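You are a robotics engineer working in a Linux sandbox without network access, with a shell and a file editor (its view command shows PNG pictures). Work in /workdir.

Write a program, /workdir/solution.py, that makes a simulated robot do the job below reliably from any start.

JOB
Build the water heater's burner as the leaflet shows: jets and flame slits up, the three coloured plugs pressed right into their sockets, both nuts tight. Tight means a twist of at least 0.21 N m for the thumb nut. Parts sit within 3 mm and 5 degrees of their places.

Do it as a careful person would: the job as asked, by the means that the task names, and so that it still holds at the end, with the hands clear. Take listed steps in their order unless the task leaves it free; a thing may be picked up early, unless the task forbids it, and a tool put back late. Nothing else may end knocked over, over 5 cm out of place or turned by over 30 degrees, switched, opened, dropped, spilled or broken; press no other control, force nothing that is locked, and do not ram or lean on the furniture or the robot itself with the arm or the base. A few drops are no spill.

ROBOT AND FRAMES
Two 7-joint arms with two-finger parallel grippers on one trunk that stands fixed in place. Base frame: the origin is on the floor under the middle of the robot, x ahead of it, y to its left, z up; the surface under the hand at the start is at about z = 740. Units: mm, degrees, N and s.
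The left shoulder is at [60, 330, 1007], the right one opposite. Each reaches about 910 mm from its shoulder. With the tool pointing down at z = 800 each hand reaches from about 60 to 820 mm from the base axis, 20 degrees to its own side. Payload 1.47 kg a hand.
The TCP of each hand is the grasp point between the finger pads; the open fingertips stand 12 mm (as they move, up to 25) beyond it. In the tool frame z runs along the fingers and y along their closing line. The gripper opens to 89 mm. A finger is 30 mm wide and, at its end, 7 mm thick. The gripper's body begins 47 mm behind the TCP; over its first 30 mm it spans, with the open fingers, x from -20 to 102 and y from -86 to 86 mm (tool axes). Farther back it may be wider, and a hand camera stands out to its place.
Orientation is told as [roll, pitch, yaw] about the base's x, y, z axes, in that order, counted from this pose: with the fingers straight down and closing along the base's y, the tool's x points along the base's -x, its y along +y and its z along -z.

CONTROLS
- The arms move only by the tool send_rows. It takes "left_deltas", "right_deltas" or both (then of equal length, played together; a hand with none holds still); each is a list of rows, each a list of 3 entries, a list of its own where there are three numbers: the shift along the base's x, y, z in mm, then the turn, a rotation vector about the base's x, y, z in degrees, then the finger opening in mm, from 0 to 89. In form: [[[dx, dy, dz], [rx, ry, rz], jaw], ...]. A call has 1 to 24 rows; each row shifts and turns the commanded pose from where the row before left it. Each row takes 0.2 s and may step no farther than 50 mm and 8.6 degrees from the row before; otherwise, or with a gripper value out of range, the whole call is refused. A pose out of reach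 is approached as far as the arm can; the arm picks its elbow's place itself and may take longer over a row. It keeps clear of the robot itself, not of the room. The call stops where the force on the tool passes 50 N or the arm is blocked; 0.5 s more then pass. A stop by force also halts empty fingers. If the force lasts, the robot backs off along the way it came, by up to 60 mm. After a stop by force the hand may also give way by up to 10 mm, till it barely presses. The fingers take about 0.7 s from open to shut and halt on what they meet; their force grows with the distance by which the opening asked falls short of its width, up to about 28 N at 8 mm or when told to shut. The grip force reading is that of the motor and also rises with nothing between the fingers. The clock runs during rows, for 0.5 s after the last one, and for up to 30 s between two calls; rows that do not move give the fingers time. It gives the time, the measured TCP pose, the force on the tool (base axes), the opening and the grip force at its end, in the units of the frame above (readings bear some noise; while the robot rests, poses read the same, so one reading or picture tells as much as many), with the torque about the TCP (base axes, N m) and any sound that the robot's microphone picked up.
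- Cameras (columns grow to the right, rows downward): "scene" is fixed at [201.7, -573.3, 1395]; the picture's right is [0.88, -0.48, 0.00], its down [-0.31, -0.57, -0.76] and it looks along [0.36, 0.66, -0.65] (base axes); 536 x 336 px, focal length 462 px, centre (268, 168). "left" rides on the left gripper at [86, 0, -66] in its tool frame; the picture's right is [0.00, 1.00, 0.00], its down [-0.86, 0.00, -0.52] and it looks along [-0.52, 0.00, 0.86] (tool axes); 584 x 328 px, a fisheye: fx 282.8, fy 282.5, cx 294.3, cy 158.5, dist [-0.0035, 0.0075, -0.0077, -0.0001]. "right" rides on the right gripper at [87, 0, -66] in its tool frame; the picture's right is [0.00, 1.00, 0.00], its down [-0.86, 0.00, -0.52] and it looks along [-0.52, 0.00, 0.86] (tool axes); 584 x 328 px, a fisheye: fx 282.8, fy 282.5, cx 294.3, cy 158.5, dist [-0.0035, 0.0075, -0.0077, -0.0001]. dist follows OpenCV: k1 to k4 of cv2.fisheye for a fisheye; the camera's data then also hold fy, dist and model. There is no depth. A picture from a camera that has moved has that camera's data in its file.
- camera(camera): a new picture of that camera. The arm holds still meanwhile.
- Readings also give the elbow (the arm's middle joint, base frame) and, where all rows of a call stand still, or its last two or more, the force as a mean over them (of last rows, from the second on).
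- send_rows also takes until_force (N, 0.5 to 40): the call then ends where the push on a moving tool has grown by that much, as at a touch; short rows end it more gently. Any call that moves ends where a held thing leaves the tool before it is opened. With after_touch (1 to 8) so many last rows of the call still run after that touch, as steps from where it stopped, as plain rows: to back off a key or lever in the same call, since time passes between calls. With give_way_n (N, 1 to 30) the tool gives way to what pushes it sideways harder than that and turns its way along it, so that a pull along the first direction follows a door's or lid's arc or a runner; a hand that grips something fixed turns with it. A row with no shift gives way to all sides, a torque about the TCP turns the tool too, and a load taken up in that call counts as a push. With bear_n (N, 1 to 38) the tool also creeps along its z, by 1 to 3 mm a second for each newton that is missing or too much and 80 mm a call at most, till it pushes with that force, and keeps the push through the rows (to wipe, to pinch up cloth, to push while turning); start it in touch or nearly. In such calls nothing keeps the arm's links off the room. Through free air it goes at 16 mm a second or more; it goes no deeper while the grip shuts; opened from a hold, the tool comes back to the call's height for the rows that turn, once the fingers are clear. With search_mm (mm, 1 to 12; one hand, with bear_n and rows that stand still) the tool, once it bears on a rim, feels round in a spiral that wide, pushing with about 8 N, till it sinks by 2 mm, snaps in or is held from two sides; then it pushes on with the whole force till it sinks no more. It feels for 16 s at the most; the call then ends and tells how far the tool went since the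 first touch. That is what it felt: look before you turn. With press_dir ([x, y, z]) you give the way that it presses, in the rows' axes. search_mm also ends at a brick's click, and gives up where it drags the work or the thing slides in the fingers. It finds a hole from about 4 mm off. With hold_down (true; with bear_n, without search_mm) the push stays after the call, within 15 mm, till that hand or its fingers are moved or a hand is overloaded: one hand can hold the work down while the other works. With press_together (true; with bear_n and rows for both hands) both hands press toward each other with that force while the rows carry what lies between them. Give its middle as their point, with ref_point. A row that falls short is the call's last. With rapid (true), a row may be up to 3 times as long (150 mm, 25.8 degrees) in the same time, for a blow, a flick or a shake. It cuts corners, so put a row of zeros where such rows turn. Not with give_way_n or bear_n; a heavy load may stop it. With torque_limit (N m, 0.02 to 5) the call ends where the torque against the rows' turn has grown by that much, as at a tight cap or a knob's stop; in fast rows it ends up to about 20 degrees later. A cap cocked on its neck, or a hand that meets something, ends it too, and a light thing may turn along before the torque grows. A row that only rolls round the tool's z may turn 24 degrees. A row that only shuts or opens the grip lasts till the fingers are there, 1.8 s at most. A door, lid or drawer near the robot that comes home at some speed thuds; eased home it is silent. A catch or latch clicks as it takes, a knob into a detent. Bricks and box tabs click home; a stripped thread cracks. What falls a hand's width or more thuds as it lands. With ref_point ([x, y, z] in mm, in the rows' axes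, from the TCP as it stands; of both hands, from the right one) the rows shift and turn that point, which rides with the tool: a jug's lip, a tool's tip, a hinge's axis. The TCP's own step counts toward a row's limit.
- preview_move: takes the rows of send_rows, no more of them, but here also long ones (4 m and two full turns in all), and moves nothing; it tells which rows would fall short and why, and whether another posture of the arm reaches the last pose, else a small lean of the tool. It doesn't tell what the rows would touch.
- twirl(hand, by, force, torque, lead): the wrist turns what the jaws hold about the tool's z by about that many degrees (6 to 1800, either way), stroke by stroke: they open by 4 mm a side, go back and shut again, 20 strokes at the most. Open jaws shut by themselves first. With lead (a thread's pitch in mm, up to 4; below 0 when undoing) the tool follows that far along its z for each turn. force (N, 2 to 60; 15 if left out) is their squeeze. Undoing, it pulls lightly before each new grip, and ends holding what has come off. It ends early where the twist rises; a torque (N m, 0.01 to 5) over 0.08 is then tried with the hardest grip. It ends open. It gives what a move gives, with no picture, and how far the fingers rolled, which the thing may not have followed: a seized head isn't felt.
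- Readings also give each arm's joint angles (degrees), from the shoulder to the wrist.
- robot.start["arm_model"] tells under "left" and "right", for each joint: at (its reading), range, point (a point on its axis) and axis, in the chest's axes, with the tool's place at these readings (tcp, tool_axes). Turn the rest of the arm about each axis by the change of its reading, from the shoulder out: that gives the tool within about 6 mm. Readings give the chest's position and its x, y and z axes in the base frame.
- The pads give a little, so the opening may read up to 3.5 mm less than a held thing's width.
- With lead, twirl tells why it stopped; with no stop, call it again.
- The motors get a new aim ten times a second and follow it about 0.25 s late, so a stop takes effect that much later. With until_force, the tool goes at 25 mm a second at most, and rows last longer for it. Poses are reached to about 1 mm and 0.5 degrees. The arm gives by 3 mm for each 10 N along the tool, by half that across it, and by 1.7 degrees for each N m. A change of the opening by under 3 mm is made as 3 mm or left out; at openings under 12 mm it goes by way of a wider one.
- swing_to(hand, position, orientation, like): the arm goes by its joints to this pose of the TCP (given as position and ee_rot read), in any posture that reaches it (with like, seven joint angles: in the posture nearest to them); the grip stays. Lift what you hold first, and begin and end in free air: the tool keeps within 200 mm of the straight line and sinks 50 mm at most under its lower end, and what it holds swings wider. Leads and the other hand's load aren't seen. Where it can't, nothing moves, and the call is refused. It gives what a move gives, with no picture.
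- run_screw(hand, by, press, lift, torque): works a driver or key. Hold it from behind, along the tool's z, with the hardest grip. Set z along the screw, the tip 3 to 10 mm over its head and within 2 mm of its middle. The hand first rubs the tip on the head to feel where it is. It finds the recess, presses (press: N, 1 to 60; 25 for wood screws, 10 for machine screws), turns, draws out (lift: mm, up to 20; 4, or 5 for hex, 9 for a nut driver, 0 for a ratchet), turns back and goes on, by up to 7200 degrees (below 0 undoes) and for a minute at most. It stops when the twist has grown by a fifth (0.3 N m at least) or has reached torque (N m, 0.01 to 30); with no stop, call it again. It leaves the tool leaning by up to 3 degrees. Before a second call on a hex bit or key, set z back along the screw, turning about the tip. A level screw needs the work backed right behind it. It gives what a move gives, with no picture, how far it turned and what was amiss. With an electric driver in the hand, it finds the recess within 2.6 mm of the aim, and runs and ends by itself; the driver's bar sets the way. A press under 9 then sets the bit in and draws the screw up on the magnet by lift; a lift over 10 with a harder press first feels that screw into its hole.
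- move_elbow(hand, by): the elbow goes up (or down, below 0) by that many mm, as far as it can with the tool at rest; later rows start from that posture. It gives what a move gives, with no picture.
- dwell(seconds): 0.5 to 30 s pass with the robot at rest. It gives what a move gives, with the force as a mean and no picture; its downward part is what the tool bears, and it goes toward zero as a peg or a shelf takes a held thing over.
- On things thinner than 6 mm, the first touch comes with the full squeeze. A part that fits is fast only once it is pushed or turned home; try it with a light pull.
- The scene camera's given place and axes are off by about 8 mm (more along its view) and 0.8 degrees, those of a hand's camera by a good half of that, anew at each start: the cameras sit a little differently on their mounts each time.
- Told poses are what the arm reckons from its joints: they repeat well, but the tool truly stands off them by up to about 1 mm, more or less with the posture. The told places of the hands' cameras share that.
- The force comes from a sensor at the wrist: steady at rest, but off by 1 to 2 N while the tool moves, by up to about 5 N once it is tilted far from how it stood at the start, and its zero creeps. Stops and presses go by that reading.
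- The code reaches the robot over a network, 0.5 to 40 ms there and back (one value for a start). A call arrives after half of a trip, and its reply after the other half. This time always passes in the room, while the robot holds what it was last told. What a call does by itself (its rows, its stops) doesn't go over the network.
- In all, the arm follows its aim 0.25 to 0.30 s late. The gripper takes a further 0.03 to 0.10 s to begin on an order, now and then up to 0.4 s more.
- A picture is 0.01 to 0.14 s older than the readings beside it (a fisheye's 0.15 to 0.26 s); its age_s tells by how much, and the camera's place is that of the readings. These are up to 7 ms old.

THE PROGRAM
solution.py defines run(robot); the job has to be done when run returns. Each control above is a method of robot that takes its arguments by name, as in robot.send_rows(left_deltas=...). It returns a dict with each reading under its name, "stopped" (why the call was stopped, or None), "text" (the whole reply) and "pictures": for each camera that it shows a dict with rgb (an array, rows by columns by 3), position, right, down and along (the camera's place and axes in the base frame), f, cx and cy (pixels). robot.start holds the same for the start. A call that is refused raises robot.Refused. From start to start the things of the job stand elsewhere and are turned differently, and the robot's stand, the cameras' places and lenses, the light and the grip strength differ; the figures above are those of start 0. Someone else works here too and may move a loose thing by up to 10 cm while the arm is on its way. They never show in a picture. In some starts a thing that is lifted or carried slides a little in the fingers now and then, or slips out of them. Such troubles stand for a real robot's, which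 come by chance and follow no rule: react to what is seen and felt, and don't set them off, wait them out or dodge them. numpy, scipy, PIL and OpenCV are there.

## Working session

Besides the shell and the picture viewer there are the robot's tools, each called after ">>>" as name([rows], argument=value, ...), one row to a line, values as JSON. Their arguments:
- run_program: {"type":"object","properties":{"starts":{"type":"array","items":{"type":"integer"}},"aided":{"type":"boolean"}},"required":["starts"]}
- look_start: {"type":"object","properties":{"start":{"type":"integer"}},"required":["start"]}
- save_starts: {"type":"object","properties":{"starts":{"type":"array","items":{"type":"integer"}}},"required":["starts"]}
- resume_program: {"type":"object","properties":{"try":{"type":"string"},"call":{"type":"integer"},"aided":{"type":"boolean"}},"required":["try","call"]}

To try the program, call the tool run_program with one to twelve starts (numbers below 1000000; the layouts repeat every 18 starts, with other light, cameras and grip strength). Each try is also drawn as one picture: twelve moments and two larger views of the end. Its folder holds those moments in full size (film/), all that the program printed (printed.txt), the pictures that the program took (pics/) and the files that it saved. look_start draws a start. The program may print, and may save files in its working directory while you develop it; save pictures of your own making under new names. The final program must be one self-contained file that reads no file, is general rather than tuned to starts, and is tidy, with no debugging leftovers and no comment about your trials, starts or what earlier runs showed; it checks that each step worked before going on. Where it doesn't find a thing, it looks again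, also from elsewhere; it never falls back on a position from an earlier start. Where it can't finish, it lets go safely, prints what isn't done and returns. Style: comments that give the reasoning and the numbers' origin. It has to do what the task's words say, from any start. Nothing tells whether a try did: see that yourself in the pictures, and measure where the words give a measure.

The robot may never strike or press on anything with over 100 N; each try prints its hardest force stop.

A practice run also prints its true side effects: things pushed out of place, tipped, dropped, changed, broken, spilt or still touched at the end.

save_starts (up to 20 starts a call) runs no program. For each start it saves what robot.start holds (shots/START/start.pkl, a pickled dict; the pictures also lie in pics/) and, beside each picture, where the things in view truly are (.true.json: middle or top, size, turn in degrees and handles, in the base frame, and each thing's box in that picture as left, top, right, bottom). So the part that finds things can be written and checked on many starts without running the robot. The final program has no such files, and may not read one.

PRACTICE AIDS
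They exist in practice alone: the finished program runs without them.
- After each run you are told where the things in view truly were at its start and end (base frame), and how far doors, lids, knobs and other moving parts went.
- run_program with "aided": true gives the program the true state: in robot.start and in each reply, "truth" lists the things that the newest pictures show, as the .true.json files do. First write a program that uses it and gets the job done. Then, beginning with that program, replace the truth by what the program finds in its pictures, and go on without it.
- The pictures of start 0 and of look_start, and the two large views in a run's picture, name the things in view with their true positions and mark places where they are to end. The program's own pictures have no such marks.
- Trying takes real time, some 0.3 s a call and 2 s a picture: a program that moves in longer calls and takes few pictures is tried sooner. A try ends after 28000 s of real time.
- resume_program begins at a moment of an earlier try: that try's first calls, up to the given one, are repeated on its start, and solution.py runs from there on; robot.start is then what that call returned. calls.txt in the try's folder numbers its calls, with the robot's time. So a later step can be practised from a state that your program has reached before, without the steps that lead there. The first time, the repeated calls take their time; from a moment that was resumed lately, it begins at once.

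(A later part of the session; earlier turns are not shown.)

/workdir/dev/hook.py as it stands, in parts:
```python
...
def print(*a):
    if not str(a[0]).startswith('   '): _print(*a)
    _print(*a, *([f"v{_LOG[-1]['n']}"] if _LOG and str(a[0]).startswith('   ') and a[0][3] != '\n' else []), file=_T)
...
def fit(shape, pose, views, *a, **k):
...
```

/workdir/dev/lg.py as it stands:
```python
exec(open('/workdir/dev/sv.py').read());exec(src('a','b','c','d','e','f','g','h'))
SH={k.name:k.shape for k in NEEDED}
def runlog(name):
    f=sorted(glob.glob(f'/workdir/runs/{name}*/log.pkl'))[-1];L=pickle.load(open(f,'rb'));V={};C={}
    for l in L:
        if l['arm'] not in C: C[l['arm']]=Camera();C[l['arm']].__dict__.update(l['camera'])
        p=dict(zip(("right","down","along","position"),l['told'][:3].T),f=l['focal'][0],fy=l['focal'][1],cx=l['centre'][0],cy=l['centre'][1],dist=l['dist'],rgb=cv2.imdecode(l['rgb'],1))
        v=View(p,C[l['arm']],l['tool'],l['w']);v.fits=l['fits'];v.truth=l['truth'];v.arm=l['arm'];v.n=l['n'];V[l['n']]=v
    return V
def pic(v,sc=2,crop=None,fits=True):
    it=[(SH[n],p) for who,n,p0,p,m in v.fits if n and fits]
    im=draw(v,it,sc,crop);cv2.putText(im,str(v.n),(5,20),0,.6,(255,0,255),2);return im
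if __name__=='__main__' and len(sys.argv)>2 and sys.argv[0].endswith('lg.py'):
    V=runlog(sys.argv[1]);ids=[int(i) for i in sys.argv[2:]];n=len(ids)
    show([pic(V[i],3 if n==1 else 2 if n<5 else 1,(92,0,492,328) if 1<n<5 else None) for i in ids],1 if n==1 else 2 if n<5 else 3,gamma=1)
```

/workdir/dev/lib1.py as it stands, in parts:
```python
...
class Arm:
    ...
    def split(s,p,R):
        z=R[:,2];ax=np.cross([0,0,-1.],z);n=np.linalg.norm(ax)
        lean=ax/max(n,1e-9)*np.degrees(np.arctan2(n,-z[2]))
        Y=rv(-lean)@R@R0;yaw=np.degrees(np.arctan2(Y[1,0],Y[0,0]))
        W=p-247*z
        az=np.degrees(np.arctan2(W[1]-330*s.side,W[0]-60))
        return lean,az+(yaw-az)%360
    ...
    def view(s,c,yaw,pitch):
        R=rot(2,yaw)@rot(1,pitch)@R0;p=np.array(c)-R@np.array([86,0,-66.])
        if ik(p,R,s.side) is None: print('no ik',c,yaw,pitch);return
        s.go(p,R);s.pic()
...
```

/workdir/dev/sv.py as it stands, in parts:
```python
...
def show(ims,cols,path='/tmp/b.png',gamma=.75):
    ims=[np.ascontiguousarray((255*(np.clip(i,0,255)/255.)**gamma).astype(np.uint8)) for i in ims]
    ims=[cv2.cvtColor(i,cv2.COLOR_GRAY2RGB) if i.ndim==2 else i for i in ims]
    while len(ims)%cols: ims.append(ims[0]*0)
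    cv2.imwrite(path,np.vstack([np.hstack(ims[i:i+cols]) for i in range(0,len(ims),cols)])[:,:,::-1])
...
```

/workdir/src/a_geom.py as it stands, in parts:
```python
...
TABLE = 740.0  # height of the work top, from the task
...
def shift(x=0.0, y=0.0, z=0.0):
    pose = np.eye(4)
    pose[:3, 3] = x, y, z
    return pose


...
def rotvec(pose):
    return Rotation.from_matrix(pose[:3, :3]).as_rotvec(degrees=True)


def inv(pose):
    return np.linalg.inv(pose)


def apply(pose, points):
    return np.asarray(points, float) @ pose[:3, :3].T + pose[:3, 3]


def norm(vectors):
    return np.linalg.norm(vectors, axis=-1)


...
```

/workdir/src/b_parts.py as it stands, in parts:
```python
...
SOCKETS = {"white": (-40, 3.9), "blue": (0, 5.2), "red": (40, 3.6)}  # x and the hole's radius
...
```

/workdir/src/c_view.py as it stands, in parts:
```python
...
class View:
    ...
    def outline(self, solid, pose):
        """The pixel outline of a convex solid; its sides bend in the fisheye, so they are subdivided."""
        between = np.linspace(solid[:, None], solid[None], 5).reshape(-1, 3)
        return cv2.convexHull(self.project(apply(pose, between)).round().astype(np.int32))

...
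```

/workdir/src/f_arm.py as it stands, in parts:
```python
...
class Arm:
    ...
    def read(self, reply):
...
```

View /tmp/a.png

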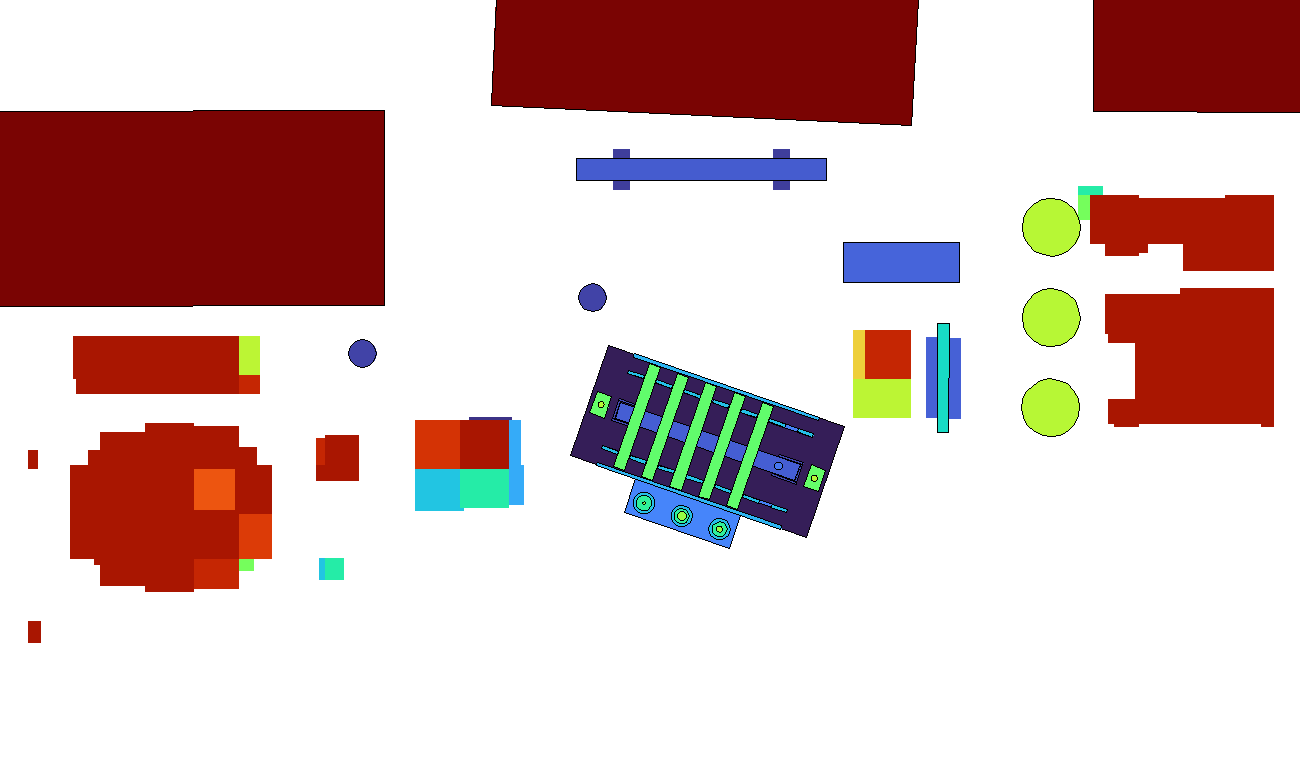

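```bash
cd /workdir && cat > /tmp/t.py <<'E'
exec(open('/workdir/dev/lg.py').read())
V=runlog('022_start0');seen={}
for v in V.values():
    tr=v.truth['things'] if isinstance(v.truth,dict) else v.truth
    for t in tr or []: seen[t['name']]=t.get('size')
print(seen)
V1=runlog('022_start1')
show([pic(V[481],2,fits=False) if 481 in V else pic(V[497],2),pic(V1[720],2,fits=False)],1,gamma=1)
print([k for k in V if 470<k<530])
E
python3 /tmp/t.py
```

```text
{'burner frame': [250.0, 152.0, 107.0], 'jet manifold': [190.0, 18.0, 26.0], 'burner bar': [12.0, 110.0, 55.0], 'clamp strap': [250.0, 22.0, 9.0], 'thumb nut': [28.0, 28.0, 14.0], 'pilot nozzle': [15.0, 15.0, 60.0], 'spark plug': [15.0, 15.0, 60.0], 'flame probe': [15.0, 15.0, 60.0], 'pepper pot': [32.0, 32.0, 58.0], 'vinegar bottle': [48.0, 48.0, 106.0], 'slotted block': [96.0, 80.0, 22.0], 'cruet handle': [32.0, 32.0, 162.0], 'cruet leaflet': [420.0, 193.0, 265.0], 'burner leaflet': [420.0, 193.0, 265.0], 'strap rest': [176.0, 40.0, 12.0], 'filter housing': [57.0, 57.0, 106.0], 'resin cartridge': [36.0, 36.0, 95.0], 'cruet stand': [190.0, 160.0, 32.0], 'probe block': [116.0, 40.0, 23.0]}
[473, 477, 482, 485, 489, 497, 502, 505, 508, 511, 522, 525]
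```

View /tmp/b.png

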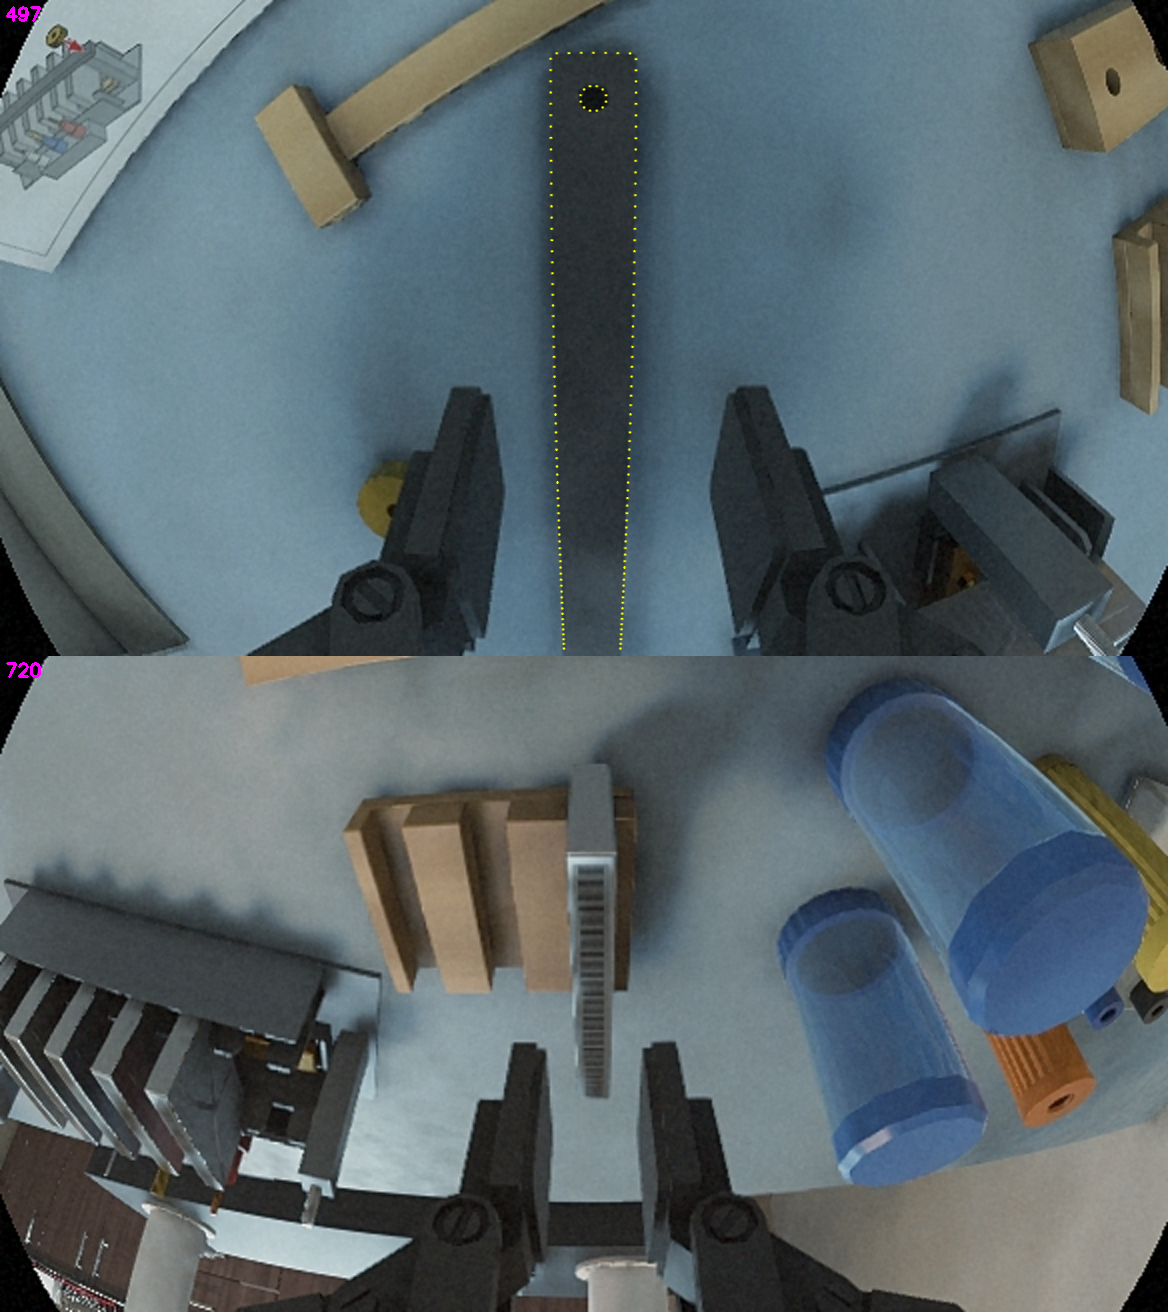

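```bash
cd /workdir && for r in 022_start0 022_start3; do grep -h " q\[" runs/$r/trace.txt | awk '{a=$2; k=$3; match($0,/p\[[^]]*\]/); p=substr($0,RSTART+2,RLENGTH-3); match($0,/q\[.*\]/); q=substr($0,RSTART+2,RLENGTH-3); split(p,P," "); split(q,Q," "); if (k!="send_") t="*"; else t=""; if ($0 !~ /until/ && k!="twirl") printf "%s%s(%d,%d):%d,%d,%d  ", t,a,P[1],P[2],Q[1],Q[2],Q[3]}'; echo; echo; done
```

```text
l(317,432):-8,-39,-8  r(301,-427):0,-43,-13  l(280,519):-22,-36,-12  r(281,-518):-13,-38,-17  l(471,130):20,5,0  l(432,18):31,-8,8  l(467,-75):47,33,6  l(280,518):27,-54,-37  r(469,40):15,35,48  r(430,-52):-69,37,112  *r(278,-520):-37,-36,-2  r(473,-147):6,5,12  r(337,-413):-20,-33,2  r(674,-18):7,50,23  r(463,-14):-4,23,43  r(715,-33):-15,46,45  r(480,-99):21,0,7  r(514,35):38,25,18  r(419,-108):46,9,8  r(479,-100):37,0,-8  r(481,50):52,21,2  r(336,-354):22,-51,-14  l(489,-174):73,40,-30  l(395,-176):62,39,-16  l(388,-181):106,50,-55  *l(279,520):-37,-35,-2  r(478,179):35,46,24  r(518,-32):26,16,7  r(489,-24):30,12,5  r(279,-520):-9,-39,-20  l(460,-15):-3,18,49  l(279,521):-53,-36,8  r(280,-520):-17,-37,-15  l(402,4):-23,6,68  l(671,1):18,40,15  l(660,59):4,45,32  

l(312,443):8,-43,-20  r(318,-428):19,-45,-25  l(281,520):-5,-40,-22  r(279,-521):7,-44,-30  l(490,170):36,6,-22  l(451,74):49,-12,-15  l(497,-15):53,29,-12  l(280,519):38,-61,-39  r(489,99):39,43,22  r(455,4):1,-3,38  r(554,24):5,49,47  r(347,-384):-44,-35,23  l(729,39):21,62,-5  l(490,41):22,22,8  l(343,374):0,-34,-7  r(643,-148):-15,45,43  r(420,179):14,57,60  r(417,183):45,44,31  r(279,-519):-21,-37,-12  l(655,1):11,40,8  l(479,99):37,0,-8  l(501,-56):53,43,2  l(685,55):22,52,2  r(414,184):-67,-74,112  r(280,-519):-75,-40,22  l(479,11):34,13,2  l(424,31):38,2,1  l(280,520):-9,-39,-20  r(455,35):-91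,-22,127  r(280,-520):-149,56,141  *r(280,-520):-38,-35,-1  l(279,520):-3,-40,-24  r(278,-518):-38,-36,-1  l(427,57):38,-15,7  l(504,-191):53,41,9  l(366,212):37,-10,6  l(556,232):17,13,-6  l(279,520):20,-50,-35  r(362,269):37,56,47  r(279,-520):-65,-37,16  l(281,519):27,-53,-37  r(280,-520):-59,-36,12  l(280,520):40,-62,-39  r(279,-521):-67,-38,17  l(280,520):39,-62,-39  r(279,-520):-62,-37,14  
```

```bash
cd /workdir && cat > dev/t_held.py <<'E'
exec(open('/workdir/dev/lg.py').read())
TN={'bar':'burner bar','nut':'thumb nut','strap':'clamp strap','manifold':'jet manifold','white':'spark plug','blue':'pilot nozzle','red':'flame probe'}
def cases(runs):
    for r in runs:
        V=runlog(r)
        for k,v in V.items():
            for who,n,p0,p,m in v.fits:
                if who=='check_load':
                    tr=v.truth['things'] if isinstance(v.truth,dict) else v.truth
                    sh=SH[n];mid=(sh.corners.min(0)+sh.corners.max(0))/2
                    ts=[t for t in tr if t['name']==TN[n]]
                    if not ts: continue
                    t=min(ts,key=lambda t:norm(t['centre']-apply(p0,mid)))
                    yield r,k,v,n,p0,p,m,mid,np.array(t['centre'])
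                    break
if __name__=='__main__' and sys.argv[0].endswith('t_held.py'):
  R={}
  for r,k,v,n,p0,p,m,mid,c in cases(sys.argv[1:]):
    pads=v.tool@shift(z=15);it=inv(v.tool)
    fs=[fit(SH[n],pads@shift(x,0,z)@inv(pads)@p0,[v],(4,.5,4,.2,3,.3),pads,widths=(5,3,2,1.3,1,1)) for x,z in ((0,0),(0,5),(4,0),(-4,0),(0,-4))]
    q,mq=max(fs,key=lambda f:f[1])
    e=lambda P:(apply(it@P,mid)-apply(it,c))
    row=np.r_[e(p0),e(p),e(q),rotvec(it@q@inv(it@p0))[1],m,mq]
    R.setdefault(n if n not in SOCKETS else 'plug',[]).append(row)
    if max(abs(row[3:9]))>2.5 or abs(row[9])>2.5: print(r,k,n,row.round(1))
  for n,a in R.items():
    a=np.array(a);print(n,len(a),'mean',a.mean(0).round(1),'\n      sd',a.std(0).round(1))
E
python3 dev/t_held.py 022_start0 022_start1 022_start2 022_start3
```

```text
022_start0 309 bar [-3.3 -0.2  2.5 -2.1 -0.3  3.9 -2.3 -0.3  5.5 -0.7  0.7  0.7]
022_start0 312 bar [-3.  -0.7  1.7 -2.4 -0.9  3.2 -2.8 -1.   6.1 -0.5  0.5  0.6]
022_start0 315 bar [-2.9 -0.2  2.5 -2.7 -0.5  4.2 -1.7 -1.   0.4  1.7  0.6  0.7]
022_start0 337 bar [ 0.5 -0.7  0.6 -0.4 -1.   2.2 -1.1 -1.3  3.2 -0.4  0.4  0.5]
022_start0 340 bar [ 0.3 -0.8 -0.2 -0.6 -1.1  1.6 -0.8 -1.3  2.8 -1.2  0.4  0.5]
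022_start0 343 bar [-0.2 -0.5  0.1 -0.8 -0.9  1.1 -2.  -1.2  6.4  1.1  0.4  0.6]
022_start0 346 bar [-0.  -0.8 -0.4 -0.2 -0.9  0.1 -1.5 -1.1  4.7  0.9  0.5  0.6]
022_start0 365 bar [-3.1 -0.4  0.5 -1.8 -0.5  1.2 -2.9 -0.6  5.6  0.   0.6  0.7]
022_start0 371 bar [-2.6 -0.7 -0.1 -2.  -0.9  2.1 -2.7 -1.   4.9  0.3  0.6  0.7]
022_start0 398 bar [ 0.7 -0.1  1.6  0.1 -0.1  2.1  0.3  0.1  5.5  1.4  0.6  0.7]
022_start0 401 bar [ 0.7 -1.2  1.3 -0.1 -1.   2.2 -0.2 -0.8  5.9  1.2  0.6  0.7]
022_start0 421 bar [-0.6 -0.1  1.   0.  -0.1  0.2 -1.3 -0.4  5.3  0.8  0.5  0.6]
022_start0 427 bar [-1.4 -0.   0.5 -1.2 -0.7  0.2 -1.8 -0.9 -2.6 -0.9  0.5  0.6]
022_start0 455 bar [-1.5  0.6 -1.3 -0.6  0.4 -0.3 -1.2  0.3  3.2 -0.3  0.6  0.6]
022_start0 485 strap [-2.   0.5  2.9 -2.  -0.6  0.7 -6.  -0.7  0.3 -0.1  0.8  0.9]
022_start0 489 strap [-1.5 -0.3  3.  -1.5 -0.2  0.4 -5.5 -0.3 -0.1 -0.7  0.8  0.8]
022_start1 101 manifold [-2.6  0.2 -0.2 -2.6  0.3  1.3 -2.8  0.2  2.1  0.3  0.6  0.6]
022_start1 117 white [-2.5 -0.3  0.1 -2.3 -0.4  0.6 -4.1 -0.4  1.8 -0.3  0.4  0.5]
022_start1 120 white [-3.2 -0.2 -0.2 -3.  -0.2  0.5 -5.5 -0.2  2.5 -0.4  0.4  0.5]
022_start1 123 white [-1.1  0.5 -0.8 -0.7  0.5  0.1 -3.5  0.5  2.1 -0.7  0.4  0.5]
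022_start1 150 white [-0.7 -0.2  1.1 -2.1  0.3 -0.  -2.6  0.4  0.4  0.6  0.6  0.6]
022_start1 153 white [-0.5  0.4  0.8 -1.5  0.7 -0.4 -2.8  0.8  0.6 -0.4  0.6  0.7]
022_start1 316 bar [-2.7 -0.5  8.6 -2.1 -0.6  6.4 -0.4 -0.5  5.7  1.7  0.5  0.6]
022_start1 319 bar [-2.2  0.2  7.7 -1.5  0.1  5.8 -1.2  0.   3.2  0.3  0.5  0.6]
022_start1 322 bar [-2.3 -0.4  8.4 -2.3 -0.4  7.1 -0.3 -0.6  6.8  2.   0.5  0.5]
022_start1 325 bar [-2.5  0.3  8.4 -2.8  0.3  9.2  0.4  0.1  8.3  3.4  0.5  0.6]
022_start1 413 bar [ 0.3 -1.4 -0.  -0.8 -1.5  0.8 -4.3 -1.5  2.1  1.4  0.6  0.7]
022_start1 416 bar [ 0.2 -0.3 -0.3 -0.4 -0.5  0.3 -2.2 -0.5 -4.9 -1.2  0.6  0.7]
022_start1 419 bar [-0.4 -0.7 -0.8 -1.3 -0.6 -0.6 -4.7 -0.4 -0.7  0.3  0.6  0.7]
022_start1 422 bar [-0.3 -0.5 -0.1 -0.9 -0.3  0.3 -4.4 -0.1 -0.7 -2.   0.5  0.7]
022_start1 450 bar [ 0.3 -0.1  1.5 -0.5 -0.1  3.1 -1.6 -0.1  5.3 -0.4  0.5  0.6]
022_start1 456 bar [-0.4 -0.3  1.2 -0.2 -0.4  1.4 -0.4 -0.3 -2.8 -0.9  0.5  0.7]
022_start1 494 bar [-0.2  1.5 -3.6 -0.4  1.3 -2.5 -0.9  1.2  0.5 -0.2  0.6  0.6]
022_start1 637 bar [-0.4  0.4 -0.2 -1.   0.6 -0.  -0.5  0.7  3.8  2.4  0.8  0.8]
022_start1 640 bar [-1.1  0.5 -0.2 -1.6  0.7  0.  -4.1  0.8  1.7 -0.   0.6  0.7]
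022_start2 166 manifold [-0.6 -0.2 -0.3 -0.6 -0.1  0.4 -2.6 -0.3  7.3 -0.5  0.5  0.5]
022_start2 169 manifold [-0.7 -0.  -0.7 -0.2 -0.1 -0.2 -2.6  0.2  6.5 -0.6  0.5  0.5]
022_start2 193 white [-0.3  0.3 -0.2 -0.   0.3  0.9 -3.1  0.4  3.7 -0.4  0.2  0.2]
022_start2 320 red [ 0.3 -0.1  0.7 -0.5  0.2  0.6 -0.6  0.2  0.5  3.   0.6  0.6]
022_start2 394 bar [-3.4 -0.3  8.3 -3.1 -0.1  8.1 -0.  -0.5  0.1  1.   0.4  0.6]
022_start2 397 bar [-4.2  0.   7.8 -3.8  0.2  6.1  0.  -0.3  2.   2.4  0.4  0.5]
022_start2 400 bar [-2.8  0.3  7.  -1.8  0.4  5.3  0.1  0.1  0.2 -0.1  0.5  0.6]
022_start2 403 bar [-3.3  0.5  6.9 -2.   0.5  6.1 -1.6  0.6  4.8 -0.3  0.6  0.6]
022_start2 431 bar [ 0.2 -0.3  1.6 -0.1 -0.5  2.8 -0.7 -1.1  1.6  2.4  0.4  0.5]
022_start2 434 bar [-0.  -0.7  0.5 -0.2 -1.1  2.2  1.  -1.3  4.1  0.8  0.4  0.5]
022_start2 440 bar [ 0.2 -0.1  1.4  0.1  0.1  1.4 -1.2  0.4  6.5 -0.6  0.5  0.6]
022_start2 443 bar [-0.6 -0.7  0.6 -0.4 -0.6  0.3 -0.7 -0.7 -1.3  2.5  0.5  0.6]
022_start2 466 bar [-3.5 -0.   7.7 -3.   0.2  7.4  0.3 -0.4 -0.7  1.2  0.4  0.5]
022_start2 469 bar [-3.9  0.3  7.8 -3.4 -0.   7.8 -1.1  0.2  1.2  0.8  0.4  0.4]
022_start2 472 bar [-3.7  0.8  4.9 -2.4  0.9  5.2 -1.7  0.4  0.2  2.   0.6  0.6]
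022_start2 475 bar [-2.6  0.4  4.6 -1.   0.7  4.3  0.3  0.4 -1.2  0.4  0.5  0.6]
022_start2 501 bar [-5.  -0.   8.3 -5.4 -0.3  7.4 -1.7  0.1  1.1  1.5  0.3  0.6]
022_start2 504 bar [-4.8 -0.1  8.  -5.1 -0.5  6.7 -0.5 -0.2  2.   3.3  0.3  0.6]
022_start2 507 bar [-4.8 -0.2  7.6 -1.3 -0.2  6.4  0.1  0.2  0.4  1.7  0.4  0.5]
022_start2 510 bar [-5.5  0.2  7.7 -3.5 -0.   6.7 -0.3  0.4  1.2  1.   0.4  0.5]
022_start2 534 bar [-5.8  0.3  9.  -5.4  0.1  8.2 -1.6  0.4  1.   1.4  0.3  0.5]
022_start2 537 bar [-5.7 -0.3  8.6 -4.9 -0.6  7.  -0.  -0.3  3.6  4.2  0.3  0.6]
022_start2 540 bar [-6.   0.3  8.1 -5.1  0.4  8.8 -2.2  0.7  6.8  1.5  0.2  0.5]
022_start2 543 bar [-6.4  0.5  8.  -5.2  0.8  8.1 -0.6  0.9  6.5  0.7  0.3  0.5]
022_start2 594 strap [-0.7  0.4  3.  -0.6  0.5  1.1 -4.6  0.5  1.   0.1  0.7  0.7]
022_start2 597 strap [-1.2  0.2  2.1 -1.2  0.5  0.6 -5.1  0.5  0.7  0.3  0.9  0.9]
022_start3 155 white [-0.3  0.1 -0.8 -0.2  0.2 -1.5  1.7  0.3 -3.9 -1.   0.5  0.6]
022_start3 322 bar [ 1.  -0.5  0.9  0.2 -0.4  1.4  0.5 -0.6 -4.6 -1.6  0.6  0.7]
022_start3 350 bar [-2.6  0.1  8.1 -3.4  0.4  7.4 -0.8  0.   4.7  2.1  0.5  0.6]
022_start3 353 bar [-2.6 -0.5  8.  -1.6 -0.4  6.8 -1.  -0.6  2.4  0.7  0.5  0.7]
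022_start3 356 bar [-2.2 -0.1  8.8 -1.4  0.1  7.1 -2.2  0.1  3.7  0.4  0.5  0.6]
022_start3 359 bar [-2.4  0.4  8.6 -3.1  0.5  6.4 -1.6  0.4  3.   0.4  0.5  0.7]
022_start3 444 bar [ 2.3 -1.  -2.1  2.2 -1.1 -2.7 -0.8 -1.1 -3.5  0.1  0.6  0.7]
022_start3 447 bar [ 2.  -0.2 -2.3  1.6 -0.4 -2.8 -0.1 -0.5 -3.1  1.4  0.5  0.6]
022_start3 451 bar [ 1.6 -0.  -1.6  1.3 -0.4 -1.7 -1.8 -0.6 -3.1 -0.3  0.5  0.7]
022_start3 463 bar [-4.6  0.8 10.1 -4.   0.9 10.  -1.1  0.7  0.6  0.3  0.5  0.6]
022_start3 466 bar [-5.  -0.4 10.  -4.3 -0.4 10.2 -2.9 -1.   4.9  0.5  0.4  0.6]
022_start3 469 bar [-4.7  0.2  9.7 -3.8  0.   8.4 -2.  -0.3  3.6  1.2  0.4  0.6]
022_start3 472 bar [-5.   0.2  9.6 -4.5  0.3  9.3 -0.1  0.2  1.2  2.7  0.5  0.7]
022_start3 497 bar [-0.1 -0.6  0.9 -0.1 -0.4  0.  -0.  -0.4 -4.7 -1.   0.6  0.7]
022_start3 503 bar [-0.9  0.1 -0.1 -1.9  0.2  0.8 -0.9  0.  -5.4 -0.8  0.6  0.7]
022_start3 506 bar [-0.1 -0.4  0.3 -0.9 -0.3  1.  -0.2 -0.5 -4.3 -0.6  0.6  0.7]
manifold 17 mean [-1.  -0.1 -0.5 -0.6 -0.4 -0.  -1.1 -0.5  1.2  0.   0.5  0.6] 
      sd [1.  0.2 0.6 1.1 0.5 0.6 1.2 0.6 2.3 0.9 0.1 0.1]
plug 75 mean [-0.5  0.  -0.  -0.6 -0.  -0.1 -0.5 -0.2 -0.2  0.6  0.6  0.6] 
      sd [0.9 0.4 0.8 0.7 0.4 0.7 1.2 0.5 1.1 0.7 0.1 0.1]
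bar 91 mean [-1.6 -0.1  2.8 -1.4 -0.1  2.8 -1.1 -0.2  1.4  0.6  0.5  0.6] 
      sd [2.  0.5 3.7 1.6 0.6 3.3 1.1 0.6 3.  1.2 0.1 0.1]
strap 9 mean [-1.   0.1  2.  -0.9  0.   0.6 -2.7  0.   0.2  0.   0.7  0.7] 
      sd [0.6 0.3 0.8 0.7 0.4 0.3 2.5 0.5 1.1 0.5 0.1 0.1]
nut 8 mean [-0.  -0.2  0.1  0.4 -0.2 -0.6  0.9 -0.2 -1.2 -0.1  0.6  0.7] 
      sd [0.5 0.3 0.6 0.4 0.3 0.3 0.5 0.3 0.4 0.3 0.  0. ]
```

```bash
cd /workdir && cat > dev/t_slide.py <<'E'
exec(open('/workdir/dev/t_held.py').read().split("if __name__=='__main__' and sys.argv[0].endswith('t_held")[0])
def ridges(view,mask):
    change=norm(cv2.Sobel(view.tone,-1,0,1))/8
    change=change**2/(change**2+0.015**2)
    change=change-cv2.GaussianBlur(change,(1,0),0.1,sigmaY=3)
    return change
def mask_of(view,shape,pose):
    m=np.zeros(view.free.shape,np.uint8)
    for s in shape.solids: cv2.fillConvexPoly(m,view.outline(s,pose),1)
    m=cv2.dilate(cv2.erode(m,np.ones((1,5),np.uint8)),np.ones((9,1),np.uint8))
    return (m>0)&view.free
if __name__=='__main__' and sys.argv[0].endswith('t_slide.py'):
  ref=None;out={}
  for r,k,v,n,p0,p,m,mid,c in cases(sys.argv[1:]):
    low=apply(p0,SH[n].corners)[:,2].min()-TABLE
    tru=apply(inv(v.tool),c)
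    if low<14 and (ref is None or ref[0]!=r or ref[2]!=n or k-ref[1]>9):
        mk=mask_of(v,SH[n],p0);ref=(r,k,n,ridges(v,mk),mk,tru);print(f"\n{r[4:]} {n} #{k}:",end='');continue
    if ref is None or ref[2]!=n: continue
    a=ref[3][ref[4]];g=ridges(v,0)
    cs=np.array([np.corrcoef(a,np.roll(g,-s,0)[ref[4]])[0,1] for s in range(-25,26)])
    d=tru-ref[5]
    print(f" {cs[24:27].max():.2f}/{np.r_[cs[:23],cs[28:]].max():.2f}@{cs.argmax()-25}"+(f"[{d[0]:.0f},{d[2]:.0f}]" if norm(d)>1.9 else ''),end='')
E
python3 dev/t_slide.py 022_start0 022_start1 022_start2 022_start3
```

```text
start0 manifold #95: 0.76/0.05@0 0.58/0.10@0 0.53/0.11@0
start0 white #122: 0.69/0.09@0 0.39/0.14@0 0.53/0.14@0 0.50/0.16@0
start0 blue #181: 0.75/0.07@0 0.67/0.12@0 0.64/0.08@0 0.61/0.13@0
start0 red #238: 0.35/0.08@0 0.32/0.12@0
start0 red #257: 0.37/0.08@0 0.30/0.08@0 0.29/0.10@0 0.31/0.14@0
start0 bar #306: 0.90/0.12@0 0.83/0.14@0 0.83/0.14@0
start0 bar #337: 0.92/0.14@0 0.86/0.16@0 0.84/0.13@0
start0 bar #362: 0.90/0.19@0 0.82/0.19@0 0.81/0.18@0
start0 bar #392: 0.75/0.10@0 0.71/0.11@0 0.72/0.15@0
start0 bar #421: 0.86/0.17@0 0.79/0.16@0 0.77/0.17@0
start0 bar #452: 0.76/0.13@0 0.72/0.13@0 0.73/0.16@0
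start0 strap #482: 0.03/0.02@0 0.01/0.03@-13
start0 strap #502: 0.12/0.03@0 0.10/0.03@1 0.10/0.04@1
start0 nut #530: 0.62/0.26@0 0.58/0.19@0 0.59/0.18@0
start0 nut #562: 0.62/0.19@0 0.59/0.18@0 0.52/0.22@0
start1 manifold #92: 0.45/0.04@0 0.42/0.09@0 0.39/0.05@0
start1 white #117: 0.73/0.18@0 0.66/0.28@0
start1 white #135: 0.50/0.09@0 0.25/0.07@0 0.26/0.12@-1 0.24/0.11@0
start1 blue #188: 0.37/0.07@0 0.35/0.08@0 0.25/0.07@0 0.36/0.09@0
start1 red #260: 0.60/0.09@0 0.48/0.14@0 0.46/0.08@0 0.43/0.13@0
start1 bar #316: 0.85/0.17@0 0.77/0.20@0 0.74/0.20@0
start1 bar #413: 0.75/0.13@0 0.61/0.14@0 0.69/0.11@0
start1 bar #450: 0.84/0.12@0 0.81/0.12@0 0.78/0.15@0
start1 bar #485: 0.71/0.15@0 -0.01/0.30@-7[-1,4] -0.01/0.32@-7[-1,5]
start1 bar #637: 0.80/0.23@0 0.72/0.25@0 0.75/0.24@0
start2 manifold #92:
start2 manifold #160: 0.71/0.12@0 0.39/0.13@0 0.36/0.07@0
start2 white #186: 0.58/0.16@0 0.48/0.10@0
start2 white #206: 0.78/0.09@0 0.50/0.19@0 0.56/0.14@0 0.58/0.22@0
start2 blue #264: 0.57/0.11@0 0.52/0.08@0 0.50/0.07@0 0.49/0.12@0
start2 red #317: 0.49/0.15@0 0.46/0.11@1 0.39/0.08@0 0.41/0.11@0
start2 bar #394: 0.88/0.12@0 0.88/0.13@0 0.88/0.12@0
start2 bar #431: 0.93/0.16@0 0.73/0.17@0 0.74/0.17@0
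start2 bar #466: 0.92/0.16@0 0.14/0.53@-6[0,3] 0.10/0.52@-6[-1,3]
start2 bar #501: 0.89/0.20@0 0.82/0.23@0 0.84/0.24@0
start2 bar #534: 0.88/0.10@0 0.83/0.14@0 0.81/0.14@0
start2 bar #565: 0.85/0.12@0 0.75/0.13@0 0.75/0.15@0
start2 strap #594: 0.04/0.04@-2
start3 manifold #92: 0.29/0.05@0 0.20/0.05@0 0.24/0.04@0
start3 white #121: 0.38/0.13@0 0.42/0.14@0
start3 white #140: 0.61/0.16@0 0.37/0.16@0 0.39/0.11@0 0.29/0.09@0
start3 blue #194: 0.39/0.07@0 0.40/0.13@0 0.31/0.07@-1 0.33/0.13@-1
start3 red #252: 0.44/0.07@0 0.29/0.11@0
start3 red #271: 0.40/0.09@0 0.34/0.07@0 0.27/0.08@0 0.35/0.10@0
start3 bar #322: 0.76/0.16@0 0.67/0.18@0 0.64/0.14@0
start3 bar #350: 0.71/0.12@0 0.67/0.11@0 0.66/0.13@0
start3 bar #444: 0.44/0.16@0 0.25/0.20@0
start3 bar #463: 0.70/0.14@0 0.67/0.17@0 0.67/0.19@0
start3 bar #497: 0.62/0.13@0 0.59/0.15@0 0.58/0.12@0
start3 bar #524: 0.84/0.13@0 0.79/0.11@0 0.79/0.13@0
```

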